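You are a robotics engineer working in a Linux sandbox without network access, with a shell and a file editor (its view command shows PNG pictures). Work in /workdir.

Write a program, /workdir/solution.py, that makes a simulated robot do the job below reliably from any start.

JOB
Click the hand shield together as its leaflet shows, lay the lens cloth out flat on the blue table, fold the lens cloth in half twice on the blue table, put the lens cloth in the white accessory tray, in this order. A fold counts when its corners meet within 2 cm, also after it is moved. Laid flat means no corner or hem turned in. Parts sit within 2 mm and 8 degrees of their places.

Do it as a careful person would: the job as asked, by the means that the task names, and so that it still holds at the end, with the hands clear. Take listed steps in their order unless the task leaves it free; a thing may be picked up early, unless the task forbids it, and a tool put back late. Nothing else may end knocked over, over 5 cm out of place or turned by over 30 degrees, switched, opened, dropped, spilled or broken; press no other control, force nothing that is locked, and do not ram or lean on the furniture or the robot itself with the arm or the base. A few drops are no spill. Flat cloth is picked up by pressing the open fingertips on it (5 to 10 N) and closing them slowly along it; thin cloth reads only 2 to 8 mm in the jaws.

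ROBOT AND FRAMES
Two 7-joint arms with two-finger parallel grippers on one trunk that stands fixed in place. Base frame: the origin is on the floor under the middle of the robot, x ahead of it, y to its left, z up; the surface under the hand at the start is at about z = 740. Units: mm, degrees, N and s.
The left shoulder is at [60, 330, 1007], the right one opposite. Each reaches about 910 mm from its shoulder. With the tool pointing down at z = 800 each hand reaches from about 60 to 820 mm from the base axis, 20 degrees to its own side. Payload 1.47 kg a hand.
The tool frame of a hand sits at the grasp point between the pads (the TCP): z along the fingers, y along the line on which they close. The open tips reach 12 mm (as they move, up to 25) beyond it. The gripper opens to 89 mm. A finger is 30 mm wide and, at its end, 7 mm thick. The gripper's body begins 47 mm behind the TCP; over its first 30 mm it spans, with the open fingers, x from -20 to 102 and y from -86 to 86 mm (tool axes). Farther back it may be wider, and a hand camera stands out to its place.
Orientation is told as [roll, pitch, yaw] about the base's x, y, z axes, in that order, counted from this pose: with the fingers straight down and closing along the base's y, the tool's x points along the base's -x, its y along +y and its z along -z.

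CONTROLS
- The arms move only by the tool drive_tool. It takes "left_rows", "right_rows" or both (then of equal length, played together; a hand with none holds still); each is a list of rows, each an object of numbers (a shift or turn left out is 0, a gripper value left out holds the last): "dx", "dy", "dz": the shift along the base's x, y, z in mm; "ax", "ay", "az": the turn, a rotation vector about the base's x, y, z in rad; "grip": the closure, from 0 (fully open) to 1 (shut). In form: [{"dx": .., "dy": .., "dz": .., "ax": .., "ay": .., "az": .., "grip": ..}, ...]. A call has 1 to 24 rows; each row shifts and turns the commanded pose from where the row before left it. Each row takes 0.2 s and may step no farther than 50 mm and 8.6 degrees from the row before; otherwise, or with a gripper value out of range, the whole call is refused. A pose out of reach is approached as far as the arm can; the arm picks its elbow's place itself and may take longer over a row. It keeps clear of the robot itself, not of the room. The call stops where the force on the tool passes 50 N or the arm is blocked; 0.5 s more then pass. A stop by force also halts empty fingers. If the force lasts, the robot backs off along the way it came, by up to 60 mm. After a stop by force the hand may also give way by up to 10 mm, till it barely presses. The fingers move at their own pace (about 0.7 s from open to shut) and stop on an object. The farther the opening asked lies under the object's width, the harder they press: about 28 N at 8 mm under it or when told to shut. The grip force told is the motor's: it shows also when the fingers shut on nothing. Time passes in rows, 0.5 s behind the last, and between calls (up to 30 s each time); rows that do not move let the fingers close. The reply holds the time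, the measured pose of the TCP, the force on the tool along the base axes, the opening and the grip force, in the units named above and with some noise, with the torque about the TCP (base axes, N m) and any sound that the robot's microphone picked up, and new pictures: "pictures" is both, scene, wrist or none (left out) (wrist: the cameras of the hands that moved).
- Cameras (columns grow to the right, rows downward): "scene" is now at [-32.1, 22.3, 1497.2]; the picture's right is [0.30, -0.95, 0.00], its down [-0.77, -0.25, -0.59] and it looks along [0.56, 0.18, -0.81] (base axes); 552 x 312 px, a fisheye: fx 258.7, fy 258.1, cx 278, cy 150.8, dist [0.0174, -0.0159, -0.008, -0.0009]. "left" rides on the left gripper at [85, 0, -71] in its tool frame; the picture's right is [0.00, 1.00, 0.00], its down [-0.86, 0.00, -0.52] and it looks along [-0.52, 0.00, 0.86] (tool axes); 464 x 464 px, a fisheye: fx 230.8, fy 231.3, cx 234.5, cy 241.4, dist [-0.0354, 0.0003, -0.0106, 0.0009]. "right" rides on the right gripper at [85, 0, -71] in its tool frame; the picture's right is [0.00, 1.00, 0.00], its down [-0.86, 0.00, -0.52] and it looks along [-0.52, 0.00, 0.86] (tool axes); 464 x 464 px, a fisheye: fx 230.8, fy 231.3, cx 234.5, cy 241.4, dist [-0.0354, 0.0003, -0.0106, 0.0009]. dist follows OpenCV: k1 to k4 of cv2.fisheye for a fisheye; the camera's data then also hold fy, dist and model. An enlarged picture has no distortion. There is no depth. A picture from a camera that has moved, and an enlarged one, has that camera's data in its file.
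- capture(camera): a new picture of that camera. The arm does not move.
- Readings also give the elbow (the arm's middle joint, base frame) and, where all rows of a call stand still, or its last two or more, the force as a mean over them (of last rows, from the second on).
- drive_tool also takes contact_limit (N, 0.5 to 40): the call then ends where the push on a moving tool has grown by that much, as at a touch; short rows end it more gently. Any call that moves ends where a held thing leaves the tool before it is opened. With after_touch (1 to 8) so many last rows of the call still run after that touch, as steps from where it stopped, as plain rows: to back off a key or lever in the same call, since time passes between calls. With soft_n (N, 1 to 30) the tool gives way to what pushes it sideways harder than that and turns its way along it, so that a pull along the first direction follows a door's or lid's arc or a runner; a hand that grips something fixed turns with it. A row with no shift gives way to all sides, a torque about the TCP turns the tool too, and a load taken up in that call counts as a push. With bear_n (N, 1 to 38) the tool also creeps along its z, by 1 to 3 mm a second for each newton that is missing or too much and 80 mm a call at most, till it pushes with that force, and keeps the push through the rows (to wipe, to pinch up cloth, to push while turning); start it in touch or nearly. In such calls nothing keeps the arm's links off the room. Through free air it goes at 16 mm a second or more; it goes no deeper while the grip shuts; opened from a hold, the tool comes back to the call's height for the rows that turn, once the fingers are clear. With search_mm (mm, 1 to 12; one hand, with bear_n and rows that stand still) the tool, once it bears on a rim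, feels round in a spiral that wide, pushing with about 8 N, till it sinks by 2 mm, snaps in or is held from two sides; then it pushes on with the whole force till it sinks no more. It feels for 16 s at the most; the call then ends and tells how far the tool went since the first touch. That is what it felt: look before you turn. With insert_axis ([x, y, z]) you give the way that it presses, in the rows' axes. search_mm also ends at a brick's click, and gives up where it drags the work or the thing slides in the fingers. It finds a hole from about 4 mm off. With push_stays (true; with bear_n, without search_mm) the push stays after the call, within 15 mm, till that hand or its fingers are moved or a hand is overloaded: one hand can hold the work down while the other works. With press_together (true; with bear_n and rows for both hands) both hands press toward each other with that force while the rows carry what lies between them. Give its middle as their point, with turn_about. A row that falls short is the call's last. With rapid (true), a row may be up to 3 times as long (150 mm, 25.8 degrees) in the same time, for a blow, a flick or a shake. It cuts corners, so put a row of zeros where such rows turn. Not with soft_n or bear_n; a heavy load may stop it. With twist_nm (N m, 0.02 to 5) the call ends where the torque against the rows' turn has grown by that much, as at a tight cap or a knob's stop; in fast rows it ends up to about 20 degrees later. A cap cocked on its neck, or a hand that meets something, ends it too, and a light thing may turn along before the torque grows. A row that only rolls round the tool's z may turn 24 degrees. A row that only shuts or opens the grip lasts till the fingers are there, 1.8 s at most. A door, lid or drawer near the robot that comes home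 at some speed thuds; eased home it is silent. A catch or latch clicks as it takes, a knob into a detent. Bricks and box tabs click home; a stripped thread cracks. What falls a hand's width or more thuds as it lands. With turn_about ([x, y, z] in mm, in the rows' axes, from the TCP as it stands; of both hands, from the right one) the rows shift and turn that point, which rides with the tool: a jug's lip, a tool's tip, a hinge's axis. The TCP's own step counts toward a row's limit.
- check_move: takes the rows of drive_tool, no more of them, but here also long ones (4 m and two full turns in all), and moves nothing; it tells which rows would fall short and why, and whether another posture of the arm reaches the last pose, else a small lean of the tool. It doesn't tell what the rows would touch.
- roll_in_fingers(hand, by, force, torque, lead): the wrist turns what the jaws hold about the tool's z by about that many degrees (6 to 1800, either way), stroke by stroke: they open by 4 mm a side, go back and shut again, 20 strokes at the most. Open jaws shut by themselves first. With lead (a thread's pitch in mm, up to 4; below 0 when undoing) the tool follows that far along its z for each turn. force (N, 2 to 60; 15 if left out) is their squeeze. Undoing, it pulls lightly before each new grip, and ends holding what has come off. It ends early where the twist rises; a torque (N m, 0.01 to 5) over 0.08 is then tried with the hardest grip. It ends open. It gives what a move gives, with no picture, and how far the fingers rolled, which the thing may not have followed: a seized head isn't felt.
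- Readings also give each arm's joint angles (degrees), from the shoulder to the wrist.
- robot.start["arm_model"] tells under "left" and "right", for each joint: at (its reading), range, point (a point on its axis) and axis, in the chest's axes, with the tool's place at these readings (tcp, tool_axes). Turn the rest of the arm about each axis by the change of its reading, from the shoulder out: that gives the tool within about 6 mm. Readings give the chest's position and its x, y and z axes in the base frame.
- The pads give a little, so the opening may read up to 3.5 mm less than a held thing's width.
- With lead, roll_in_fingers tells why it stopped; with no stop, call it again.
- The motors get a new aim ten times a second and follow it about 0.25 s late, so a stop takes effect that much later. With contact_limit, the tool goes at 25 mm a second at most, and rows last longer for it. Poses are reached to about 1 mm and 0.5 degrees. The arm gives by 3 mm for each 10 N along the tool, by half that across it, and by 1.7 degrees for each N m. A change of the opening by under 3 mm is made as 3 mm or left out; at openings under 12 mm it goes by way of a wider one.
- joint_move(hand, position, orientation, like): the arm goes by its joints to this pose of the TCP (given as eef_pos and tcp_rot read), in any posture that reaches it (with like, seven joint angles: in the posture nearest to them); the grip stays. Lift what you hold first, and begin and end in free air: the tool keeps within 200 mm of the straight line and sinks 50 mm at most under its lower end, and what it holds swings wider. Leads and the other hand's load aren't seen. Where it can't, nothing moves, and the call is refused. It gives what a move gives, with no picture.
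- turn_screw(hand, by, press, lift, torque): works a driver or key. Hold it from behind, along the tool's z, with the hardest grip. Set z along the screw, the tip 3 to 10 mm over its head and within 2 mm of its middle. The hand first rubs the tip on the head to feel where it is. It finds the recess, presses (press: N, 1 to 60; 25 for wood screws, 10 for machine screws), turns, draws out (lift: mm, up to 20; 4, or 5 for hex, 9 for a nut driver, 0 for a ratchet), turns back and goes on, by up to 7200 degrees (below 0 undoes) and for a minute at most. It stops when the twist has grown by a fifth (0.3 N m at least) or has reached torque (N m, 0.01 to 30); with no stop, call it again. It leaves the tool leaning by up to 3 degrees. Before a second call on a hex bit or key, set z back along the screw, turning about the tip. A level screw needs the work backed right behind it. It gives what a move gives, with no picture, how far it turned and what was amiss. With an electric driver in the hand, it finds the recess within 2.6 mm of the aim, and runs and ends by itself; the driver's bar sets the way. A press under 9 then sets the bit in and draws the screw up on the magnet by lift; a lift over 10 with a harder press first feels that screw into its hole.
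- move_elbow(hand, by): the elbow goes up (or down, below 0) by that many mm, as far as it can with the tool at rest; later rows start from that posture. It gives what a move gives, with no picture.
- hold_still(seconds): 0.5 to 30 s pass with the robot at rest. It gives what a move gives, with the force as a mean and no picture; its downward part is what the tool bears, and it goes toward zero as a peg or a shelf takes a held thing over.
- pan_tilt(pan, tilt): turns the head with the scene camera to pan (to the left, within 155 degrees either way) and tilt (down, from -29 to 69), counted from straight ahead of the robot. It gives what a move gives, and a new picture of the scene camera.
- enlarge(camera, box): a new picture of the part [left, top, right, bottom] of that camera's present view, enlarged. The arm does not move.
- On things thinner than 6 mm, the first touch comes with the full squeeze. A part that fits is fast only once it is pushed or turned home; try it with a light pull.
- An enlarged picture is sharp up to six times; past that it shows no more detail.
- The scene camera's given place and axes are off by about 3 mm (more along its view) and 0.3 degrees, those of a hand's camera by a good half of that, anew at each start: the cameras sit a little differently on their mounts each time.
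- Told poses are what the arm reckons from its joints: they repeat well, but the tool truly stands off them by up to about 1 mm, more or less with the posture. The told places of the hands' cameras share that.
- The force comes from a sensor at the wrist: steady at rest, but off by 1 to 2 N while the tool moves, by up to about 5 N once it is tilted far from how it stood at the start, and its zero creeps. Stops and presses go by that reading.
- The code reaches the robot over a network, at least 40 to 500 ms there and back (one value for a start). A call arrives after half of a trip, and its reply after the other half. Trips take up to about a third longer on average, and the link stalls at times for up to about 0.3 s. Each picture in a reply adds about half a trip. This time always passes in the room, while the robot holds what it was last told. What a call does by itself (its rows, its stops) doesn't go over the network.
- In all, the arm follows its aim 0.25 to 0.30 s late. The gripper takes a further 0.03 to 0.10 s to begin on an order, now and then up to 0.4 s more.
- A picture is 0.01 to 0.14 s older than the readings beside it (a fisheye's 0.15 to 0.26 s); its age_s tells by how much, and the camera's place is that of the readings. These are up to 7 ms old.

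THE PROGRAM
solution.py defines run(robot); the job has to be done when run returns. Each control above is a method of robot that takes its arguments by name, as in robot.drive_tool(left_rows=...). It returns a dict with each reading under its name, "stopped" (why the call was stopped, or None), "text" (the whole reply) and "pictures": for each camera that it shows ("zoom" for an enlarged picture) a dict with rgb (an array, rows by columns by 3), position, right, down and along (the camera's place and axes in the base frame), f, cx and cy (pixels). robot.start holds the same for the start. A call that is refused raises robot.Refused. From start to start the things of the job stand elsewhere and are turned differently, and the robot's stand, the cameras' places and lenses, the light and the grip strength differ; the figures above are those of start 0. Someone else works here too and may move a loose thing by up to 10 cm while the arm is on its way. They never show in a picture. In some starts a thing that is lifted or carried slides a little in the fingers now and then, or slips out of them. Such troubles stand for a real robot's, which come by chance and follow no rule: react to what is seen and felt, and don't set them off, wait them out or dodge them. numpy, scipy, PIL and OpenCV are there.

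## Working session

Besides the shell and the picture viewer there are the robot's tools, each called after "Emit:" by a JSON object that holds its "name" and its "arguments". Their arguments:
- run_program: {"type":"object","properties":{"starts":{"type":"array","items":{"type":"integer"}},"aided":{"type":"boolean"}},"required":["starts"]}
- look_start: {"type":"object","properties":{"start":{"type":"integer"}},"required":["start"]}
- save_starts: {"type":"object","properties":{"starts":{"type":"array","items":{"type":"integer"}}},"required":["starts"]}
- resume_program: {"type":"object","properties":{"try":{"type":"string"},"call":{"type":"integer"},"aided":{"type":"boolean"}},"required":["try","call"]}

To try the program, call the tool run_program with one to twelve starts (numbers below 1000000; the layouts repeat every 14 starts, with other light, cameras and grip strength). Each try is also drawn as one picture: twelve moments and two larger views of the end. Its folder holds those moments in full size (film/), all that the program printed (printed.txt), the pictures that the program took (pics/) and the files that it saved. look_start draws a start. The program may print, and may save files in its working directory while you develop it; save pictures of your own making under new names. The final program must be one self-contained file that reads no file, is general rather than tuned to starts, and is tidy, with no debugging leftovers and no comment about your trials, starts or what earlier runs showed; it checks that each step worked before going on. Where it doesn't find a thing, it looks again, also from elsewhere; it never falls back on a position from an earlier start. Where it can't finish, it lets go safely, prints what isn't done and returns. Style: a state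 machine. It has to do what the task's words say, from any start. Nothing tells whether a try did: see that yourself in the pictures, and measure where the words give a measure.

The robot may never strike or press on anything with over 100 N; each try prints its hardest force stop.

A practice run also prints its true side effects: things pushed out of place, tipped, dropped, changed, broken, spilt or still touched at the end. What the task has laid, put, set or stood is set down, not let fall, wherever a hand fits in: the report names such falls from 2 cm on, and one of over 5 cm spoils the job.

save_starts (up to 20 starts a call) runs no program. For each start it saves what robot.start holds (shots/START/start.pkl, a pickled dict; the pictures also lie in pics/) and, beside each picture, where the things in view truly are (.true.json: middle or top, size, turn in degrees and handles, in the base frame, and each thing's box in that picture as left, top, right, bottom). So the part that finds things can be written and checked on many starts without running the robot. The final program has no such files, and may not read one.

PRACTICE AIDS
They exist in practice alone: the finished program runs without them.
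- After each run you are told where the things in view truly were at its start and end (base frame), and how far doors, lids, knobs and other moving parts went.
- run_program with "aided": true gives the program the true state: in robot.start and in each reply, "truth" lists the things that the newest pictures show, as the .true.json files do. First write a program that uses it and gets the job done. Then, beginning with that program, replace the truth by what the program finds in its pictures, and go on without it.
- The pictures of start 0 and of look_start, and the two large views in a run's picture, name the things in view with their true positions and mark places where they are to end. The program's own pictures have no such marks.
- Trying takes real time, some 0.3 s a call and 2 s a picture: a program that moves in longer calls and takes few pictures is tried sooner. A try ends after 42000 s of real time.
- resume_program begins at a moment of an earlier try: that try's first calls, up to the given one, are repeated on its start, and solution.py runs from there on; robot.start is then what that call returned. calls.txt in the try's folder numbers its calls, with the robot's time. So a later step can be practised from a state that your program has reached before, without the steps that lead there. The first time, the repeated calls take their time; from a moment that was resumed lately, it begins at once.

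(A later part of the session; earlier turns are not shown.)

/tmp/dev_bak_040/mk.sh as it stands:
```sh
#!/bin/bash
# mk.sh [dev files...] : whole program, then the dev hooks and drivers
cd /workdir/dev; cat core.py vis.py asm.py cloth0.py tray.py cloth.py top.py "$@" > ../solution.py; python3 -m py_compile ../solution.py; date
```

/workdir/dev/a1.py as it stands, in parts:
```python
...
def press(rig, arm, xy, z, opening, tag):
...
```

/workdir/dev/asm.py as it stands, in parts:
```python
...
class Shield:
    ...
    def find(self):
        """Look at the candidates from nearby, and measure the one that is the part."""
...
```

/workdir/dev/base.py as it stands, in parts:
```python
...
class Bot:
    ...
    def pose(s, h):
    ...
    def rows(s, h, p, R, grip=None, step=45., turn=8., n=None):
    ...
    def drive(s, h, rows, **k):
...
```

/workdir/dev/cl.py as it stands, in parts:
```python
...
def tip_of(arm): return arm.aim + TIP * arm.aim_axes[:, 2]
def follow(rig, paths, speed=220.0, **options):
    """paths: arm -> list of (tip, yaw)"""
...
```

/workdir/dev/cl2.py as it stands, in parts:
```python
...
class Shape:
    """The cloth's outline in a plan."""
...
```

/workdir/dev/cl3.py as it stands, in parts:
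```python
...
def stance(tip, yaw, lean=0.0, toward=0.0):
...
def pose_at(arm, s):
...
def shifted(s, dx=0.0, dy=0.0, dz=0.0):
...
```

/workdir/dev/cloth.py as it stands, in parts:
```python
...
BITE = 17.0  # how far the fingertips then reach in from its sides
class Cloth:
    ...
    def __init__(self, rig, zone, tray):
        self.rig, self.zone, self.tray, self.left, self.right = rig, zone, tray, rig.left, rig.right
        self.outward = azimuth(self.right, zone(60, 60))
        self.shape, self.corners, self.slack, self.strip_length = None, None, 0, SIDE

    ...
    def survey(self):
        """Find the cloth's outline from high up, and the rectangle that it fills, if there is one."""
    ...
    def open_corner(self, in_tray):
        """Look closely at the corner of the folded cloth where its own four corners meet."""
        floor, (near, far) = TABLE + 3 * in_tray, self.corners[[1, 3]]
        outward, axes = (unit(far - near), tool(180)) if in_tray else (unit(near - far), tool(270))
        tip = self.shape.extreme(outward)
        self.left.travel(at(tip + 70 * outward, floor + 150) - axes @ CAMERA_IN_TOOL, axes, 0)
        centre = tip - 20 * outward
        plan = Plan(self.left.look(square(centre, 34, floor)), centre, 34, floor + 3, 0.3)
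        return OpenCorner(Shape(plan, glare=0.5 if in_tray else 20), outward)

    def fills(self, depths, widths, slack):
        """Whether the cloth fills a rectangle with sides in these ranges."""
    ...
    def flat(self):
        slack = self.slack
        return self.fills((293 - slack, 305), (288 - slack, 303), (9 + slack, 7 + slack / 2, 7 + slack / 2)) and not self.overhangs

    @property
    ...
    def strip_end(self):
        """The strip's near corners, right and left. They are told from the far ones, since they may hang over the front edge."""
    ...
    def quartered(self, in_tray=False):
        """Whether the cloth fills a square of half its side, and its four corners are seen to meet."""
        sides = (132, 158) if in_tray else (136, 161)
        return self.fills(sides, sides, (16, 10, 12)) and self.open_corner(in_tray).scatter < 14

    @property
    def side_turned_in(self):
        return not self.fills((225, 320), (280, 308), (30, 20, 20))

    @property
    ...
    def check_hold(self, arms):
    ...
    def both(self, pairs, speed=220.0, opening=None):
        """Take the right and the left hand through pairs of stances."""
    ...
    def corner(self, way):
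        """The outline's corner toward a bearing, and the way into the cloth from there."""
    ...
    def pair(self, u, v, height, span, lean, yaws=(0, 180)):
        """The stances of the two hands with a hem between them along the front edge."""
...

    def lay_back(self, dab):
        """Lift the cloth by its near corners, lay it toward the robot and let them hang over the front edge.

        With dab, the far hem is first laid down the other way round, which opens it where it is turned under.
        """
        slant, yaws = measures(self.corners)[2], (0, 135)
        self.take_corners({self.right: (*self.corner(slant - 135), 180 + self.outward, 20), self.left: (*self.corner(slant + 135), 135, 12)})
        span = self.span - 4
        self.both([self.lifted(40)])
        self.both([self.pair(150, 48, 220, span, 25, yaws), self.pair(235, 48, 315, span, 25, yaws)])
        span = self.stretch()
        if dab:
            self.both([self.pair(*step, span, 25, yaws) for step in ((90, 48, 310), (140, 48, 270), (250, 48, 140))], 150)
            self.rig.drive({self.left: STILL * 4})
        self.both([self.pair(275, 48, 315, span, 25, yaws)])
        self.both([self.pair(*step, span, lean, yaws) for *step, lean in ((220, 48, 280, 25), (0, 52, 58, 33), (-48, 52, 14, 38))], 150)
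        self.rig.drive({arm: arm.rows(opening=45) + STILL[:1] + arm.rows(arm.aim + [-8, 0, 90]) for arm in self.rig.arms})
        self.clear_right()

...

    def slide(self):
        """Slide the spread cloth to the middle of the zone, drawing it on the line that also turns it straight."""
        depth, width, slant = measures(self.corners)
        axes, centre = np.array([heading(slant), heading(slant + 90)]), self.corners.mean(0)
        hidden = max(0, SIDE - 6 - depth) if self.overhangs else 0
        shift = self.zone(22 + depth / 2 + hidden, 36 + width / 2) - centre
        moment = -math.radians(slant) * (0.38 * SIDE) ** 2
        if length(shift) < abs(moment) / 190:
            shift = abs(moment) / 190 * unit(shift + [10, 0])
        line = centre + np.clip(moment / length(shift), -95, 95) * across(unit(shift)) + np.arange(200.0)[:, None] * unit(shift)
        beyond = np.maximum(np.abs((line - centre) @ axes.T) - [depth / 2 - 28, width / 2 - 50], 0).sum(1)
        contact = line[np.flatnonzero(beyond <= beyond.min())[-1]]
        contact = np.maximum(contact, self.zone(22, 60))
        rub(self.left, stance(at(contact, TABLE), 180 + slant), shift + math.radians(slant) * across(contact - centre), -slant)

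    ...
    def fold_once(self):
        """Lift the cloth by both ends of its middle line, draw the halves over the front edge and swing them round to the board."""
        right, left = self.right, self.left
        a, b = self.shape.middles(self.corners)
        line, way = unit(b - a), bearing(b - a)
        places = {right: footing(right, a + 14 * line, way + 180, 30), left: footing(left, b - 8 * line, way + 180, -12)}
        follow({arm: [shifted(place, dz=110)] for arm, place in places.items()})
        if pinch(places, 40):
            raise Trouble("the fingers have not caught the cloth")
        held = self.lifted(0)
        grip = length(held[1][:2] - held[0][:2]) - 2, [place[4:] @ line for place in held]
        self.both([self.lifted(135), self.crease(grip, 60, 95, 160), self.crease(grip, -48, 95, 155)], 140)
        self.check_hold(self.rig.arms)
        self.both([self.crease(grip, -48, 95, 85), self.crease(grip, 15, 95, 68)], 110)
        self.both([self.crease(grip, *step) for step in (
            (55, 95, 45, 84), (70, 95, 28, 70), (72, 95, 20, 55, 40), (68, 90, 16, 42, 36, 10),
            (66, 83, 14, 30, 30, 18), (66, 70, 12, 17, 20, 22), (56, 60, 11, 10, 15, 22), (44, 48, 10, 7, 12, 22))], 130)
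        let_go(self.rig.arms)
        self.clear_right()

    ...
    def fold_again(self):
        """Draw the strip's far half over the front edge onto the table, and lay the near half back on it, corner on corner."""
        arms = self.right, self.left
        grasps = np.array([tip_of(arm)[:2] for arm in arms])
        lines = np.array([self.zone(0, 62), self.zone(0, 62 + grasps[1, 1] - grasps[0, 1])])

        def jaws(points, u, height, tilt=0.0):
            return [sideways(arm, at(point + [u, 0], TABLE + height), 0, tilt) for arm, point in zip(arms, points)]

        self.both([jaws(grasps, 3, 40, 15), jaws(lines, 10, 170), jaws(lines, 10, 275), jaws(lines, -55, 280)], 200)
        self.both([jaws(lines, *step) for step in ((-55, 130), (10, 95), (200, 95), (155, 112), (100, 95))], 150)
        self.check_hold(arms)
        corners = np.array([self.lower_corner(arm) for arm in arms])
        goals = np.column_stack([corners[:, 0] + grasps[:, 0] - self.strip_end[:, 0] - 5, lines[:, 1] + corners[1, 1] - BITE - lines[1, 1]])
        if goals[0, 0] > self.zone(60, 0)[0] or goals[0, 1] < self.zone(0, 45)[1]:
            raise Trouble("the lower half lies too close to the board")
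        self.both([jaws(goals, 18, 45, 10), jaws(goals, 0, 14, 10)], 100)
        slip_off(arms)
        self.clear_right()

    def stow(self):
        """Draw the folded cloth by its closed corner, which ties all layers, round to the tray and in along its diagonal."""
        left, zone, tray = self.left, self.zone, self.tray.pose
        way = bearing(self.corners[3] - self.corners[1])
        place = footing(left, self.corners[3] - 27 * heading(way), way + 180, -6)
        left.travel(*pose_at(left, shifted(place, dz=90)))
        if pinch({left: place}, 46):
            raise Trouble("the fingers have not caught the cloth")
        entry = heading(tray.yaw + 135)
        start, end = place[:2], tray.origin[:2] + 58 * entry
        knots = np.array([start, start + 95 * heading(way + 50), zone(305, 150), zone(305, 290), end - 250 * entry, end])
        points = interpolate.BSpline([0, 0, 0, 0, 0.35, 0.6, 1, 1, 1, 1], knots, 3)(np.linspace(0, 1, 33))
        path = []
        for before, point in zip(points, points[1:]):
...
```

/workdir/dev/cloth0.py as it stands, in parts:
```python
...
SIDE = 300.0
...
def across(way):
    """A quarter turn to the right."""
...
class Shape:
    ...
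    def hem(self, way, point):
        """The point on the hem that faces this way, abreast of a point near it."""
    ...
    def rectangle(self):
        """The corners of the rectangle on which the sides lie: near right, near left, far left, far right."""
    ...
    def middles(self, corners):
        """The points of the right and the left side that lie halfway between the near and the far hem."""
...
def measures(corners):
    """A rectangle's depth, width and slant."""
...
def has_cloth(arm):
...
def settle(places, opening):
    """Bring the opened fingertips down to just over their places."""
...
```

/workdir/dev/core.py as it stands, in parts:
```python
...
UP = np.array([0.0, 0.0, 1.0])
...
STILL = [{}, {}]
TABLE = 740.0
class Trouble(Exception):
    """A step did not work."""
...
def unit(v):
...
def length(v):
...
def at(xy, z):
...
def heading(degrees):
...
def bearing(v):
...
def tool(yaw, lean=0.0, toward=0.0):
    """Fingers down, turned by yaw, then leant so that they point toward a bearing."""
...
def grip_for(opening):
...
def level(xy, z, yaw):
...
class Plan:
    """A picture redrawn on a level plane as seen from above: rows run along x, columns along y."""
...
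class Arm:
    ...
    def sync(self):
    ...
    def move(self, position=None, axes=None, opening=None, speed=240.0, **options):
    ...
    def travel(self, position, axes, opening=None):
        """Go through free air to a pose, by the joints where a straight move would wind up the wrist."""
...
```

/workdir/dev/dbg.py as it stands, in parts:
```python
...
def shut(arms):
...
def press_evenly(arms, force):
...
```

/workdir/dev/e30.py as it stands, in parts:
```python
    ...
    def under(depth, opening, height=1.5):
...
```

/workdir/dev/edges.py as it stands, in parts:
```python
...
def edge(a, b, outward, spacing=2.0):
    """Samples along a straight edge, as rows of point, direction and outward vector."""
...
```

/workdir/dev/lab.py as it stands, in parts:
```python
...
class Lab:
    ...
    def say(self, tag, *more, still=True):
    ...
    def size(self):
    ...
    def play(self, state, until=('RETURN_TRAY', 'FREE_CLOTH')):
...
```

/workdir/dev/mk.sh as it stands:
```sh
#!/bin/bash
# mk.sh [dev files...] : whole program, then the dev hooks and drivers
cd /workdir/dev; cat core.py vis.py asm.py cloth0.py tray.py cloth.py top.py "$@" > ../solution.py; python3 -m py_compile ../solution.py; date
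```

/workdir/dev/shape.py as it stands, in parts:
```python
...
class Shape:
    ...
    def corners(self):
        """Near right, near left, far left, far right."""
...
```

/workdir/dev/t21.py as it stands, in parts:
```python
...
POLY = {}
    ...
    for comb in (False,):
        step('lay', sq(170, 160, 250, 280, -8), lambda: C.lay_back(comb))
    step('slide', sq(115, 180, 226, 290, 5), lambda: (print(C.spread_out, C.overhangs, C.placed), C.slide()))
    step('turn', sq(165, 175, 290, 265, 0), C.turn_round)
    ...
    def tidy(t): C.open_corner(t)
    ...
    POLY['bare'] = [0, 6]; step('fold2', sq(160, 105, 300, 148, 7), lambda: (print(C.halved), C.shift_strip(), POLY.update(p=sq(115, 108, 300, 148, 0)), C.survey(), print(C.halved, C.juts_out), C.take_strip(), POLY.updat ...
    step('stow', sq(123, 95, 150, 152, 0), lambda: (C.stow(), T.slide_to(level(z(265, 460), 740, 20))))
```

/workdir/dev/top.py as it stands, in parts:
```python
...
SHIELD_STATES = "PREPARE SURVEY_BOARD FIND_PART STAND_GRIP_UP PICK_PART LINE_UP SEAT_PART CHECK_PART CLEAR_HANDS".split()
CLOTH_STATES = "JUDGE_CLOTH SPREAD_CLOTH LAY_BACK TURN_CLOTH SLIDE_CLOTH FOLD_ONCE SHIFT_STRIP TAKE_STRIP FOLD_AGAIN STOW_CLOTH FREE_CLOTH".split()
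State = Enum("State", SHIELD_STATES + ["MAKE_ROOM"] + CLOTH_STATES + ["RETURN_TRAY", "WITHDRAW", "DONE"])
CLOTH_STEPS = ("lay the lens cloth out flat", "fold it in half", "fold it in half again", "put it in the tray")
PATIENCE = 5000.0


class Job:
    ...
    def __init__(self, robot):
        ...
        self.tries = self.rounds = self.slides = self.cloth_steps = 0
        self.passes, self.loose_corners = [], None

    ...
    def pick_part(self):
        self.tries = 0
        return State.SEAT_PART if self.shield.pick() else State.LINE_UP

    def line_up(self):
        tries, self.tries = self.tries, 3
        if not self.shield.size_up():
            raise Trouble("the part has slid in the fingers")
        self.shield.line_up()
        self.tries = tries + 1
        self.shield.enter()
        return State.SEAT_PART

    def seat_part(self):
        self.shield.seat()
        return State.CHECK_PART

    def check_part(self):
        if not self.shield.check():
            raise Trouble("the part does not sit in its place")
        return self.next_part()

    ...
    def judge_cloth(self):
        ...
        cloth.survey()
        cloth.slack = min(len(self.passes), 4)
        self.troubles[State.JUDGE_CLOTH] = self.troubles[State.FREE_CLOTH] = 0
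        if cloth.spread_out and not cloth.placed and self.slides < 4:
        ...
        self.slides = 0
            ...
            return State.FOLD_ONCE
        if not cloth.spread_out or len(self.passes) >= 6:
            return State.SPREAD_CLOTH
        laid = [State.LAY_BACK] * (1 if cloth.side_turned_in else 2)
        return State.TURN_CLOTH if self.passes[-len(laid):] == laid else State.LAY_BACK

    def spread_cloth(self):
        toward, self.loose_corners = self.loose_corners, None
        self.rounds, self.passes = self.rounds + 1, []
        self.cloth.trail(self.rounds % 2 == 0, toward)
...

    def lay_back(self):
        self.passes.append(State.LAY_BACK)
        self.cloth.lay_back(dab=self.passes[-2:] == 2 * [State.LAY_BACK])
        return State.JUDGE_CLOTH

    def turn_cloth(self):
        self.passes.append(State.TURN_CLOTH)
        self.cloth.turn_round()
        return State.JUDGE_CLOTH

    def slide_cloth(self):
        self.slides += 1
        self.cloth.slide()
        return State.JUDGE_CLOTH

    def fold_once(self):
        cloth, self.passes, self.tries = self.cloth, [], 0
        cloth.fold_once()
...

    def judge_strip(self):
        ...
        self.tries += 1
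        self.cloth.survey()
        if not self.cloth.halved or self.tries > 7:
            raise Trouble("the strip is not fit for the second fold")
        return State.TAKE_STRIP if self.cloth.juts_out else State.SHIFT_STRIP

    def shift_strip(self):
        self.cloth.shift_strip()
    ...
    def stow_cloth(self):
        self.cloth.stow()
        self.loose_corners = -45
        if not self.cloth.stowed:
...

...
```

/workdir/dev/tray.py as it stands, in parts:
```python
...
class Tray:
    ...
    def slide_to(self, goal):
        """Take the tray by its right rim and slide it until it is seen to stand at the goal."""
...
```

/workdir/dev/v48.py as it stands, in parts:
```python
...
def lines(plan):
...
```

```bash
cd /workdir/dev; for f in cloth0 cloth top; do cp $f.py ${f}_066.py; done; python3 - <<'EOF'
import re
def sub(path, old, new):
    s = open(path).read(); assert s.count(old) == 1, (path, old[:60], s.count(old)); open(path, 'w').write(s.replace(old, new))
c = 'cloth.py'
sub(c, "self.shape, self.corners, self.slack, self.strip_length = None, None, 0, SIDE", "self.shape, self.corners, self.strip_length = None, None, SIDE")
sub(c, """        floor, (near, far) = TABLE + 3 * in_tray, self.corners[[1, 3]]
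        outward, axes = (unit(far - near), tool(180)) if in_tray else (unit(near - far), tool(270))
""", """        floor, axes = TABLE + 3 * in_tray, tool(90 if in_tray else 270)
        outward = unit(self.corners[0 if in_tray else 1] - self.corners.mean(0))
""")
sub(c, """        slack = self.slack
        return self.fills((293 - slack, 305), (288 - slack, 303), (9 + slack, 7 + slack / 2, 7 + slack / 2)) and not self.overhangs
""", """        return self.fills((286, 305), (286, 305), (11.5, 8.5, 10.5)) and not self.overhangs
""")
sub(c, """        sides = (132, 158) if in_tray else (136, 161)
        return self.fills(sides, sides, (16, 10, 12)) and self.open_corner(in_tray).scatter < 14

    @property
    def side_turned_in(self):
        return not self.fills((225, 320), (280, 308), (30, 20, 20))
""", """        return self.fills((134, 160), (134, 160), (16, 10, 20)) and self.open_corner(in_tray).scatter < (17 if in_tray else 15)
""")
sub(c, '''    def lay_back(self, dab):
        """Lift the cloth by its near corners, lay it toward the robot and let them hang over the front edge.

        With dab, the far hem is first laid down the other way round, which opens it where it is turned under.
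        """
''', '''    def lay_back(self):
        """Lift the cloth by its near corners, lay it toward the robot and let them hang over the front edge."""
''')
sub(c, """        if dab:
            self.both([self.pair(*step, span, 25, yaws) for step in ((90, 48, 310), (140, 48, 270), (250, 48, 140))], 150)
            self.rig.drive({self.left: STILL * 4})
""", "")
sub(c, "    def slide(self):", "    def slide(self, firmly):")
sub(c, "shift + math.radians(slant) * across(contact - centre), -slant)", "shift + math.radians(slant) * across(contact - centre), -slant, firmly)")
sub(c, "a, b = self.shape.middles(self.corners)\n", "a, b = self.shape.middles(self.corners) - np.array([[2, 0], [4, 0]])  # the far half tends to come out short\n")
sub(c, "self.strip_end[:, 0] - 5, lines[:, 1] + corners[1, 1] - BITE - lines[1, 1]])", "self.strip_end[:, 0], lines[:, 1] - lines[1, 1] + corners[1, 1] - BITE - 2])")
s = open(c).read(); i = s.index("    def stow(self):")
s = s[:i] + '''    # ---- stowing

    def take_fold(self):
        """Pinch the second fold: one finger stands on the cloth, the other sweeps up to it. Tells whether they hold all four layers."""
        left, way = self.left, measures(self.corners)[2]
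        ahead = heading(way)
        place = stance(at(self.shape.hem(ahead, self.corners[2:].mean(0)) - 9 * ahead, TABLE), way + 90)
        left.travel(*pose_at(left, shifted(place, dz=90)), 38)
        settle({left: shifted(place, dz=12)}, 38)
        press_evenly([left], 8)
        with suppress(Slip):
            press({left: [left.rows(left.aim - at(3.4 * ahead, 0), opening=opening)[0] for opening in (38, 31, 24, 17, 10)] + [{}]}, 8)
            shut([left])
            left.move(left.aim + 15 * UP)
        left.sync()
        return left.opening > 2.4

    def release_fold(self):
        press({self.left: [{}, {}, {"grip": grip_for(40)}, {}]}, 3)
        self.left.move(self.left.aim + 80 * UP)

    def stow(self):
        """Draw the folded cloth round to the tray and in over its rim. The hand turns as the cloth trails behind it."""
        left, way, entry = self.left, measures(self.corners)[2], heading(self.tray.pose.yaw + 90)
        start, end = tip_of(left)[:2], self.tray.pose.origin[:2] + 58 * entry
        knots = np.array([start, start + 70 * heading(way + 50), end - 250 * entry, end])
        points = interpolate.BSpline(4 * [0] + 4 * [1], knots, 3)(np.linspace(0, 1, 25))
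        path = []
        for before, point in zip(points, points[1:]):
            way += math.degrees(length(point - before) / 85 * math.sin(math.radians(bearing(point - before) - way)))
            height = np.interp(length(point - end), [0, 100, 140, 230, 320], [18, 50, 72, 72, 24])
            path.append(stance(at(point, TABLE + height), way + 90))
        follow({left: path}, 160)
        self.check_hold([left])
        self.release_fold()


'''
open(c, 'w').write(s)
t = 'top.py'
sub(t, '''CLOTH_STATES = "JUDGE_CLOTH SPREAD_CLOTH LAY_BACK TURN_CLOTH SLIDE_CLOTH FOLD_ONCE SHIFT_STRIP TAKE_STRIP FOLD_AGAIN STOW_CLOTH FREE_CLOTH".split()''',
 '''CLOTH_STATES = """JUDGE_CLOTH SPREAD_CLOTH LAY_BACK TURN_CLOTH SLIDE_CLOTH FOLD_ONCE SHIFT_STRIP TAKE_STRIP FOLD_AGAIN
                  TAKE_FOLD STOW_CLOTH FREE_CLOTH""".split()''')
sub(t, "self.passes, self.loose_corners = [], None", "self.remedies, self.loose_corners = [State.LAY_BACK, State.TURN_CLOTH], None")
sub(t, "        cloth.slack = min(len(self.passes), 4)\n", "")
sub(t, """        if not cloth.spread_out or len(self.passes) >= 6:
            return State.SPREAD_CLOTH
        laid = [State.LAY_BACK] * (1 if cloth.side_turned_in else 2)
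        return State.TURN_CLOTH if self.passes[-len(laid):] == laid else State.LAY_BACK
""", """        return self.remedies.pop(0) if cloth.spread_out and self.remedies else State.SPREAD_CLOTH
""")
sub(t, "self.rounds, self.passes = self.rounds + 1, []", "self.rounds, self.remedies = self.rounds + 1, [State.LAY_BACK, State.TURN_CLOTH]")
sub(t, """        self.passes.append(State.LAY_BACK)
        self.cloth.lay_back(dab=self.passes[-2:] == 2 * [State.LAY_BACK])
""", "        self.cloth.lay_back()\n")
sub(t, "        self.passes.append(State.TURN_CLOTH)\n", "")
sub(t, "self.cloth.slide()", "self.cloth.slide(firmly=self.slides > 1)")
sub(t, "cloth, self.passes, self.tries = self.cloth, [], 0", "cloth, self.remedies, self.tries = self.cloth, [State.LAY_BACK, State.TURN_CLOTH], 0")
sub(t, """        self.cloth.survey()
        if not self.cloth.quartered():
            raise Trouble("the quarters do not lie on each other")
        self.cloth_steps = 3
        return State.STOW_CLOTH
""", '''        self.tries = 0
        return self.judge_quarters()

    def judge_quarters(self):
        """Look at the cloth that is folded twice."""
        self.tries += 1
        self.cloth.survey()
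        if not self.cloth.quartered():
            raise Trouble("the quarters do not lie on each other")
        self.cloth_steps = 3
        return State.TAKE_FOLD

    def take_fold(self):
        if self.cloth.take_fold() or (self.tries > 2 and has_cloth(self.rig.left)):
            return State.STOW_CLOTH
        self.cloth.release_fold()
        if self.tries > 3:
            raise Trouble("the fingers do not catch the fold")
        return self.judge_quarters()
''')
sub(t, "self.loose_corners = -45", "self.loose_corners = -135")
s = open(t).read()
s = s.replace("[State.LAY_BACK, State.TURN_CLOTH]", "REMEDIES").replace("PATIENCE = 5000.0\n", "REMEDIES = (State.LAY_BACK, State.TURN_CLOTH)  # for a cloth that is spread out but not yet flat\nPATIENCE = 5000.0  # s\n")
s = s.replace("        return self.remedies.pop(0) if cloth.spread_out and self.remedies else State.SPREAD_CLOTH\n", "        return next(self.remedies, State.SPREAD_CLOTH) if cloth.spread_out else State.SPREAD_CLOTH\n")
s = s.replace("self.loose_corners = REMEDIES, None", "self.loose_corners = iter(REMEDIES), None").replace("self.rounds + 1, REMEDIES", "self.rounds + 1, iter(REMEDIES)").replace("self.cloth, REMEDIES, 0", "self.cloth, iter(REMEDIES), 0")
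open(t, 'w').write(s)
EOF
diff top_066.py top.py; sed -i 's/C.lay_back(comb)/C.lay_back()/; s/C.slide())/C.slide(True))/; s/(C.stow(), T.slide_to/(C.take_fold(), C.stow(), T.slide_to/' t21.py; ./mk.sh dbg.py; cd /tmp && python3 /workdir/dev/t21.py 0,1,7 lay slide fold1 tidy intray fold2 stow 2>&1 | cut -c1-200 | tail -150
```

```text
4c4,5
< CLOTH_STATES = "JUDGE_CLOTH SPREAD_CLOTH LAY_BACK TURN_CLOTH SLIDE_CLOTH FOLD_ONCE SHIFT_STRIP TAKE_STRIP FOLD_AGAIN STOW_CLOTH FREE_CLOTH".split()
---
> CLOTH_STATES = """JUDGE_CLOTH SPREAD_CLOTH LAY_BACK TURN_CLOTH SLIDE_CLOTH FOLD_ONCE SHIFT_STRIP TAKE_STRIP FOLD_AGAIN
>                   TAKE_FOLD STOW_CLOTH FREE_CLOTH""".split()
7c8,9
< PATIENCE = 5000.0
---
> REMEDIES = (State.LAY_BACK, State.TURN_CLOTH)  # for a cloth that is spread out but not yet flat
> PATIENCE = 5000.0  # s
18c20
<         self.passes, self.loose_corners = [], None
---
>         self.remedies, self.loose_corners = iter(REMEDIES), None
133d134
<         cloth.slack = min(len(self.passes), 4)
141,144c142
<         if not cloth.spread_out or len(self.passes) >= 6:
<             return State.SPREAD_CLOTH
<         laid = [State.LAY_BACK] * (1 if cloth.side_turned_in else 2)
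<         return State.TURN_CLOTH if self.passes[-len(laid):] == laid else State.LAY_BACK
---
>         return next(self.remedies, State.SPREAD_CLOTH) if cloth.spread_out else State.SPREAD_CLOTH
148c146
<         self.rounds, self.passes = self.rounds + 1, []
---
>         self.rounds, self.remedies = self.rounds + 1, iter(REMEDIES)
156,157c154
<         self.passes.append(State.LAY_BACK)
<         self.cloth.lay_back(dab=self.passes[-2:] == 2 * [State.LAY_BACK])
---
>         self.cloth.lay_back()
161d157
<         self.passes.append(State.TURN_CLOTH)
167c163
<         self.cloth.slide()
---
>         self.cloth.slide(firmly=self.slides > 1)
171c167
<         cloth, self.passes, self.tries = self.cloth, [], 0
---
>         cloth, self.remedies, self.tries = self.cloth, iter(REMEDIES), 0
202a199,204
>         self.tries = 0
>         return self.judge_quarters()
> 
>     def judge_quarters(self):
>         """Look at the cloth that is folded twice."""
>         self.tries += 1
207c209,217
<         return State.STOW_CLOTH
---
>         return State.TAKE_FOLD
> 
>     def take_fold(self):
>         if self.cloth.take_fold() or (self.tries > 2 and has_cloth(self.rig.left)):
>             return State.STOW_CLOTH
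>         self.cloth.release_fold()
>         if self.tries > 3:
>             raise Trouble("the fingers do not catch the fold")
>         return self.judge_quarters()
211c221
<         self.loose_corners = -45
---
>         self.loose_corners = -135
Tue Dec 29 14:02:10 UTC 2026
==== layout 0
  t1 r [ 141 -367  240] lean 0 margin 30 J[   7    0   69 -144] gap (305, 5, 5, '[ 141 -367  265]')
  joint_move right [ 330. -480. 1020.]
  t5 r [  10 -802  255] lean 0 margin 42 J[  0   0  75 -29] gap (377, 1, 1, '[  10 -802  280]')
-- lay
  t29 l [ 91 286  98] lean 11 margin 48 J[  -2   17   45 -100] r [ 52  66 100] lean 20 margin 31 J[  9 -10  45   5] gap (98, 5, 5, '[ 49  58 123]')
  t30 r [ 52  66 100] lean 20 margin 36 J[ 8 -9 45  4] gap (98, 5, 5, '[ 49  58 123]')
  t31 l [ 91 286  98] lean 11 margin 50 J[  -2   17   45 -100] gap (98, 5, 5, '[ 49  58 123]')
  t32 l [ 88 283   6] lean 11 margin 46 J[   0   23   31 -107] r [59 55  8] lean 20 margin 38 J[ 5 -7 36  3] gap (98, 5, 5, '[52 53 89]')
  t34 l [ 88 283   3] lean 11 margin 46 J[   0   23   31 -107] r [59 55  4] lean 20 margin 39 J[ 3 -4 36  2] gap (99, 5, 5, '[55 48 28]')
  t36 l [ 88 283  15] lean 11 margin 46 J[   0   22   32 -106] r [59 55 16] lean 20 margin 39 J[ 2 -3 37  1] gap (99, 5, 5, '[55 48 34]')
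  t36 l [ 88 283  55] lean 11 margin 47 J[  -1   19   38 -103] r [59 55 56] lean 20 margin 39 J[ 2 -3 41  1] gap (99, 5, 5, '[55 48 80]')
  t39 l [235 274 315] lean 0 margin 50 J[  2   0  86 -72] r [235  48 315] lean 50 margin 34 J[  4   4  26 -15] gap (97, 5, 5, '[ 73  46 112]')
  t40 l [235 310 315] lean 0 margin 47 J[  0   0  88 -76] gap (149, 5, 5, '[225  31 331]')
  t42 l [275 310 315] lean 0 margin 34 J[  0   0  91 -74] r [275  48 315] lean 59 margin 34 J[  6   8  14 -22] gap (179, 5, 5, '[235  31 330]')
  t46 l [-48 314  14] lean 0 margin 31 J[  -5    0   27 -100] r [-48  52  14] lean 38 margin 34 J[-10   1  -3  11] gap (81, 0, 4, '[-54  38  34]')
  t48 l [-56 314 104] lean 0 margin 31 J[  -3    0   44 -100] r [-56  52 104] lean 38 margin 69 J[-12   0   5  12] gap (58, 0, 5, '[-62  38 124]')
  t50 r [  10 -150  150] lean 15 margin 66 J[  2  10  40 -14] gap (53, 0, 5, '[-62  13 135]')
  t52 r [  10 -230  250] lean 0 margin 68 J[-1  0 71 12] gap (190, 0, 5, '[  10 -175  199]')
-- slide
True True False
Traceback (most recent call last):
  File "/workdir/dev/t21.py", line 29, in <module>
    step('slide', sq(115, 180, 226, 290, 5), lambda: (print(C.spread_out, C.overhangs, C.placed), C.slide(True)))
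    ~~~~^^^^^^^^^^^^^^^^^^^^^^^^^^^^^^^^^^^^^^^^^^^^^^^^^^^^^^^^^^^^^^^^^^^^^^^^^^^^^^^^^^^^^^^^^^^^^^^^^^^^^^^^^
  File "/workdir/dev/t21.py", line 23, in step
    fn()
    ~~^^
  File "/workdir/dev/t21.py", line 29, in <lambda>
    step('slide', sq(115, 180, 226, 290, 5), lambda: (print(C.spread_out, C.overhangs, C.placed), C.slide(True)))
                                                                                                  ~~~~~~~^^^^^^
  File "/workdir/solution.py", line 1795, in slide
    rub(self.left, stance(at(contact, TABLE), 180 + slant), shift + math.radians(slant) * across(contact - centre), -slant, firmly)
    ~~~^^^^^^^^^^^^^^^^^^^^^^^^^^^^^^^^^^^^^^^^^^^^^^^^^^^^^^^^^^^^^^^^^^^^^^^^^^^^^^^^^^^^^^^^^^^^^^^^^^^^^^^^^^^^^^^^^^^^^^^^^^^^
TypeError: rub() takes 4 positional arguments but 5 were given
```

```bash
cd /workdir/dev; sed -i 's/-slant, firmly)$/-slant, firmly=firmly)/' cloth.py; grep -n "firmly=firmly" cloth.py; ./mk.sh dbg.py; cd /tmp && python3 /workdir/dev/t21.py 0,1,7 tidy intray stow 2>&1 | cut -c1-160 | tail -90; python3 /workdir/dev/t21.py 0 slide fold1 fold2 2>&1 | tail -3 | cut -c1-160
```

```text
296:        rub(self.left, stance(at(contact, TABLE), 180 + slant), shift + math.radians(slant) * across(contact - centre), -slant, firmly=firmly)
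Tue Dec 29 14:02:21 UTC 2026
==== layout 0
  t1 r [ 141 -367  240] lean 0 margin 30 J[   7    0   69 -144] gap (305, 5, 5, '[ 141 -367  265]')
  joint_move right [ 330. -480. 1020.]
  t5 r [  10 -802  255] lean 0 margin 42 J[  0   0  75 -29] gap (377, 1, 1, '[  10 -802  280]')
-- tidy
  t27 l [ -1 136  54] lean 0 margin 16 J[ 8  5 35 59] gap (378, 1, 1, '[  10 -802  280]')
-- intray
  t28 l [ -1 136 145] lean 0 margin 19 J[ 5  3 56 60] gap (356, 1, 1, '[  10 -802  280]')
  joint_move left [319. 377. 910.]
  t33 l [-1 54 57] lean 0 margin 12 J[   0    0   37 -100] gap (397, 1, 1, '[  10 -802  280]')
Traceback (most recent call last):
  File "/workdir/dev/t21.py", line 35, in <module>
    step('intray', None, intray)
    ~~~~^^^^^^^^^^^^^^^^^^^^^^^^
  File "/workdir/dev/t21.py", line 23, in step
    fn()
    ~~^^
  File "/workdir/dev/t21.py", line 34, in intray
    def intray(): POLY['p'] = sq(130, 512, 150, 152, 0); C.corners = np.array(POLY['p']) + POLY['o']; tidy(True)
                                                                                                      ~~~~^^^^^^
  File "/workdir/dev/t21.py", line 32, in tidy
    def tidy(t): C.open_corner(t)
                 ~~~~~~~~~~~~~^^^
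  File "/workdir/solution.py", line 1555, in open_corner
    return OpenCorner(Shape(plan, glare=0.5 if in_tray else 20), outward)
                      ~~~~~^^^^^^^^^^^^^^^^^^^^^^^^^^^^^^^^^^^^
  File "/workdir/solution.py", line 1090, in __init__
    raise Trouble("the cloth is not in view")
solution.Trouble: the cloth is not in view
  t94 l [ 36 216 104] lean 45 margin 51 J[ -2  30  81 -75] r [ 36  32 104] lean 40 margin 55 J[ 0 55 18 17] gap (92, 6, 6, '[36 56 39]')
  t96 r [  10 -150  150] lean 14 margin 66 J[-16  17  41  47] gap (169, 0, 3, '[ 36  -9 134]')
  t98 r [  10 -230  250] lean 0 margin 68 J[-3  0 71 12] gap (210, 0, 5, '[  10 -193  225]')
```

```bash
cd /workdir/dev; python3 - <<'EOF'
s = open('t21.py').read()
s = s.replace("C.corners = np.array(POLY['p']) + POLY['o']; tidy(True)", "T.find(); C.shape = S.Shape(S.Plan(None, T.pose.origin, 200, 748)); C.corners = C.shape.rectangle(); tidy(True)")
open('t21.py', 'w').write(s)
EOF
cd /tmp && python3 /workdir/dev/t21.py 0,1,7 intray stow 2>&1 | cut -c1-160 | tail -90
```

```text
==== layout 0
  t1 r [ 141 -367  240] lean 0 margin 30 J[   7    0   69 -144] gap (305, 5, 5, '[ 141 -367  265]')
  joint_move right [ 330. -480. 1020.]
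  t5 r [  10 -802  255] lean 0 margin 42 J[  0   0  75 -29] gap (377, 1, 1, '[  10 -802  280]')
-- intray
  t23 l [ 64 472 226] lean 5 margin 73 J[ -1   5  66 -59] gap (509, 0, 1, '[  10 -802  280]')
  t26 l [  6 471  57] lean 0 margin 26 J[   3   -1   44 -148] gap (510, 0, 1, '[  10 -802  280]')
-- stow
  t33 l [189  95  90] lean 0 margin 49 J[   3    0   44 -100] gap (405, 1, 1, '[  10 -802  280]')
  t34 l [189  95  15] lean 0 margin 49 J[   2   -1   32 -100] gap (472, 1, 1, '[  10 -802  280]')
  t39 l [172  95   0] lean 0 margin 45 J[   0    0   28 -101] gap (488, 1, 1, '[  10 -802  280]')
  t40 l [172  95  15] lean 0 margin 46 J[   0    0   31 -101] gap (482, 1, 1, '[  10 -802  280]')
  t45 l [136 452  60] lean 0 margin 47 J[ -6   4  51 -43] gap (481, 1, 1, '[  10 -802  280]')
  t47 l [130 570  18] lean 0 margin 41 J[ -2   2  60 -53] gap (520, 0, 0, '[  10 -802  280]')
  t49 l [130 570  80] lean 0 margin 38 J[ -1   1  67 -52] gap (520, 0, 0, '[  10 -802  280]')
  t51 l [ 64 472 226] lean 5 margin 51 J[  0   5  66 -59] gap (510, 0, 1, '[  10 -802  280]')
  t53 l [130 405 103] lean 0 margin 76 J[  1   0  53 -44] gap (511, 0, 1, '[  10 -802  280]')
  t54 l [130 405  45] lean 0 margin 73 J[  1   0  45 -44] gap (520, 0, 0, '[  10 -802  280]')
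  t56 l [130 405  13] lean 0 margin 73 J[  0   0  41 -45] gap (520, 0, 0, '[  10 -802  280]')
  t57 l [130 405  13] lean 0 margin 73 J[  0   0  41 -45] gap (520, 0, 0, '[  10 -802  280]')
  t60 l [302 359  13] lean 0 margin 51 J[ -1   1  55 -12] gap (520, 0, 0, '[  10 -802  280]')
  t61 l [302 359  98] lean 0 margin 47 J[ -1   0  65 -12] gap (520, 0, 0, '[  10 -802  280]')
  t63 l [199 420 226] lean 5 margin 53 J[  1   3  69 -44] gap (520, 0, 0, '[  10 -802  280]')
==== layout 1
  t6 r [ -40 -652  255] lean 0 margin 39 J[ -4  -2  75 -26] gap (329, 5, 5, '[  64 -333  286]')
  joint_move left [566. 532. 991.]
-- intray
  t23 l [ 64 472 226] lean 6 margin 65 J[ -2   4  61 -43] gap (471, 1, 1, '[ -40 -652  280]')
  t26 l [  6 471  57] lean 0 margin 40 J[   0    0   38 -134] gap (472, 1, 1, '[ -40 -652  280]')
-- stow
  t33 l [189  95  90] lean 0 margin 52 J[  4  -1  47 -81] gap (421, 1, 1, '[ -40 -652  280]')
  t34 l [189  95  15] lean 0 margin 60 J[  2  -1  36 -81] gap (465, 1, 1, '[ -40 -652  280]')
  t39 l [172  95   0] lean 0 margin 56 J[  0   0  32 -82] gap (469, 1, 1, '[ -40 -652  280]')
  t40 l [172  95  15] lean 0 margin 56 J[  0   0  34 -82] gap (466, 1, 1, '[ -40 -652  280]')
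  t45 l [136 452  60] lean 0 margin 56 J[ -7   4  45 -29] gap (466, 1, 1, '[ -40 -652  280]')
  t47 l [130 570  18] lean 0 margin 71 J[ -4   3  47 -42] gap (528, 0, 0, '[ -40 -652  280]')
  t49 l [130 570  80] lean 0 margin 70 J[ -2   1  54 -40] gap (528, 0, 0, '[ -40 -652  280]')
  t51 l [ 64 472 226] lean 6 margin 65 J[  0   4  61 -44] gap (471, 1, 1, '[ -40 -652  280]')
  t53 l [130 404 103] lean 0 margin 62 J[  3   0  49 -28] gap (481, 1, 1, '[ -40 -652  280]')
  t54 l [130 404  45] lean 0 margin 61 J[  2  -1  40 -28] gap (518, 0, 1, '[ -40 -652  280]')
  t56 l [130 404  13] lean 0 margin 60 J[  0   0  36 -28] gap (524, 0, 1, '[ -40 -652  280]')
  t57 l [130 404  13] lean 0 margin 60 J[  0   0  36 -28] gap (528, 0, 0, '[ -40 -652  280]')
  t60 l [302 359  13] lean 0 margin 58 J[-1  1 52  1] gap (528, 0, 0, '[ -40 -652  280]')
  t61 l [302 359  98] lean 0 margin 55 J[ 0  0 62  1] gap (528, 0, 0, '[ -40 -652  280]')
  t63 l [199 420 226] lean 6 margin 62 J[  0   3  64 -29] gap (513, 0, 1, '[ -40 -652  280]')
==== layout 7
  t6 r [ -40 -603  255] lean 0 margin 40 J[ -5  -2  75 -26] gap (165, 5, 5, '[  60 -296  321]')
-- intray
  t23 l [ 64 472 226] lean 5 margin 58 J[ -3   3  60 -38] gap (452, 1, 1, '[ -40 -602  280]')
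  t27 l [  6 471  57] lean 0 margin 40 J[  -1    0   36 -129] gap (453, 1, 1, '[ -40 -602  280]')
-- stow
  t33 l [189  95  90] lean 0 margin 52 J[  4  -1  47 -76] gap (422, 1, 1, '[ -40 -602  280]')
  t35 l [189  95  15] lean 0 margin 62 J[  2  -1  37 -76] gap (455, 1, 1, '[ -40 -602  280]')
  t39 l [172  95   0] lean 0 margin 58 J[  0   0  33 -76] gap (455, 1, 1, '[ -40 -602  280]')
  t40 l [172  95  15] lean 0 margin 58 J[  0   0  35 -76] gap (453, 1, 1, '[ -40 -602  280]')
  t45 l [136 452  60] lean 0 margin 54 J[ -8   3  43 -24] gap (453, 1, 1, '[ -40 -602  280]')
  t47 l [130 570  18] lean 0 margin 64 J[ -4   3  43 -38] gap (525, 0, 1, '[ -40 -602  280]')
  t50 l [130 570  80] lean 0 margin 77 J[ -2   1  51 -37] gap (529, 0, 0, '[ -40 -602  280]')
  t52 l [ 64 472 226] lean 5 margin 58 J[  0   4  60 -39] gap (450, 1, 1, '[ -40 -602  280]')
  t53 l [130 405 103] lean 0 margin 56 J[  3   0  47 -23] gap (462, 1, 1, '[ -40 -602  280]')
  t55 l [130 405  45] lean 0 margin 55 J[  2  -1  38 -23] gap (509, 0, 1, '[ -40 -602  280]')
  t57 l [130 405  13] lean 0 margin 55 J[  0   0  34 -23] gap (517, 0, 1, '[ -40 -602  280]')
  t58 l [130 405  13] lean 0 margin 55 J[  0   0  34 -23] gap (522, 0, 1, '[ -40 -602  280]')
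  t60 l [302 359  13] lean 0 margin 59 J[-1  1 50  5] gap (525, 0, 1, '[ -40 -602  280]')
  t61 l [302 359  98] lean 0 margin 60 J[ 0  0 60  5] gap (529, 0, 0, '[ -40 -602  280]')
  t63 l [199 420 226] lean 5 margin 67 J[  0   2  62 -24] gap (502, 0, 1, '[ -40 -602  280]')
```

```bash
cd /workdir/dev; cat > pat.py <<'EOF'
def pat(cloth, corner, force=4, rows=8):
    left = cloth.left; place = stance(at(corner.top - 8 * corner.outward, TABLE + 3), 270)
    follow({left: [shifted(place, dz=45), shifted(place, dz=6)]}, 120, opening=0)
    press({left: rows * [{}]}, force)
    with suppress(Slip): left.move(left.aim + 60 * UP)
    left.sync()
EOF
cat > e35.py <<'EOF'
def run(robot):
    lab = Lab(robot, '044_start148', [1, 0, 2, 3]); c = lab.cloth; job = lab.job
    job.tray.home = level(c.zone(230, 450), TABLE, 15)
    job.tray.slide_to(job.tray.aside); c.survey(); lab.say('start', lab.size())
    k = c.open_corner(False); pat(c, k); lab.say('pat', k.scatter)
    job.tries = 0; lab.play(job.judge_quarters(), until=('DONE', 'FREE_CLOTH'))
EOF
./mk.sh dbg.py res.py lab.py pat.py e35.py
```

```text
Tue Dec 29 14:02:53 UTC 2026
```

Emit:
{"name": "resume_program", "arguments": {"try": "065_start148", "call": 183, "aided": true}}

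```text
start 148: the program ran to its end; ended at 380 s after 51 calls; force stops 0; side effects: none; picture: runs/068_start148/film.png
truly, at the start (base frame, mm): clear cover glass middle [690.0, -138.0, 759.0], turned -90.0 degrees; dark green filter glass middle [610.0, -138.0, 759.0], turned -90.0 degrees; clear cover glass middle [530.0, -138.0, 759.0], turned -90.0 degrees; yellow glass retainer middle [448.0, -138.0, 756.0], turned -90.0 degrees; black shield grip middle [434.0, 55.0, 771.0], turned 0.0 degrees; lens cloth middle [574.0, 271.0, 760.0], its own corners [[549.0, 383.0, 741.0], [624.0, 298.0, 742.0], [525.0, 169.0, 755.0], [575.0, 186.0, 791.0]], 21% lying open; blue table top [720.0, 340.0, 740.0], turned -90.0 degrees; white accessory tray top [552.0, 615.0, 744.0], turned -71.0 degrees; short kitting board middle [570.0, -20.0, 749.0], turned -90.0 degrees; hand shield middle [604.0, 58.0, 766.0], turned -90.0 degrees
truly, at the end (base frame, mm): clear cover glass middle [690.0, -138.0, 759.0], turned -90.0 degrees; dark green filter glass middle [610.0, -138.0, 759.0], turned -90.0 degrees; clear cover glass middle [530.0, -138.0, 759.0], turned -90.0 degrees; yellow glass retainer middle [448.0, -138.0, 756.0], turned -90.0 degrees; black shield grip middle [434.0, 55.0, 771.0], turned 0.0 degrees; lens cloth middle [599.0, 620.0, 747.0], its own corners [[551.0, 535.0, 745.0], [550.0, 531.0, 747.0], [549.0, 531.0, 746.0], [556.0, 535.0, 745.0]], 26% lying open; blue table top [720.0, 340.0, 740.0], turned -90.0 degrees; white accessory tray top [600.0, 621.0, 744.0], turned -75.0 degrees; white accessory tray middle [600.0, 621.0, 755.0], turned -75.0 degrees
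start t306 [[23,191,3],[25,186,1],[20,189,2],[23,179,1]] all 12 [150. 151.  -3.] [3. 1. 4.]
pat t315 [[23,191,3],[25,186,1],[20,189,2],[23,179,1]] all 12 0.0
TAKE_FOLD t342 [[17,193,3],[19,188,1],[14,192,2],[17,182,1]] all 11 [150. 152.  -3.] [3. 1. 4.] 18.1 4.1
STOW_CLOTH t358 [[57,440,7],[59,443,5],[56,441,6],[64,443,5]] all 8 [149. 153.   0.] [3. 1. 4.] 18.1 0.0
RETURN_TRAY t374 [[178,359,7],[179,363,5],[177,359,6],[184,363,5]] all 8 [149. 153.   0.] [3. 1. 4.] 18.1 30.0
WITHDRAW t380 [[178,359,7],[179,363,5],[177,359,6],[184,363,5]] all 8 [149. 153.   0.] [3. 1. 4.] 18.1 30.0
```

```bash
cd /workdir; grep -E 'open corner|pic|shut|even|==' runs/068_start148/log.txt | cut -c1-170; ls runs/068_start148/*.pkl | tail -8
```

```text
  pic 001_find cloth [[25,186,1],[23,191,3],[20,189,2],[23,179,1]] top 17 open 0.26 pairs 5 10 | 3 7 all 12
  pic 002_survey cloth [[25,186,1],[23,191,3],[20,189,2],[23,179,1]] top 17 open 0.26 pairs 5 10 | 3 7 all 12
  pic 003_open_corner cloth [[25,186,1],[23,191,3],[20,189,2],[23,179,1]] top 17 open 0.26 pairs 5 10 | 3 7 all 12
  open corner scatter 0.0 curl 0.0
  pic 004_survey cloth [[25,186,1],[23,191,3],[20,189,2],[23,179,1]] top 17 open 0.26 pairs 5 10 | 3 7 all 12
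  pic 005_open_corner cloth [[25,186,1],[23,191,3],[20,189,2],[23,179,1]] top 17 open 0.26 pairs 5 10 | 3 7 all 12
  open corner scatter 0.0 curl 0.0
== TAKE_FOLD t321
  even l -38/-0N 23/9N 22/9N
  shut 5.8s l=4.8/6
== STOW_CLOTH t342
  pic 006_find cloth [[59,443,5],[57,440,7],[56,441,6],[64,443,5]] top 19 open 0.25 pairs 4 8 | 1 5 all 8
  pic 007_open_corner cloth [[59,443,5],[57,440,7],[56,441,6],[64,443,5]] top 19 open 0.25 pairs 4 8 | 1 5 all 8
  open corner scatter 0.0 curl 0.0
== RETURN_TRAY t358
  pic 008_find cloth [[59,443,5],[57,440,7],[56,441,6],[64,443,5]] top 19 open 0.25 pairs 4 8 | 1 5 all 8
  pic 009_find cloth [[179,363,5],[178,359,7],[177,359,6],[184,363,5]] top 19 open 0.26 pairs 4 8 | 1 5 all 8
== WITHDRAW t374
runs/068_start148/p_002_survey.pkl
runs/068_start148/p_003_open_corner.pkl
runs/068_start148/p_004_survey.pkl
runs/068_start148/p_005_open_corner.pkl
runs/068_start148/p_006_find.pkl
runs/068_start148/p_007_open_corner.pkl
runs/068_start148/p_008_find.pkl
runs/068_start148/p_009_find.pkl
```

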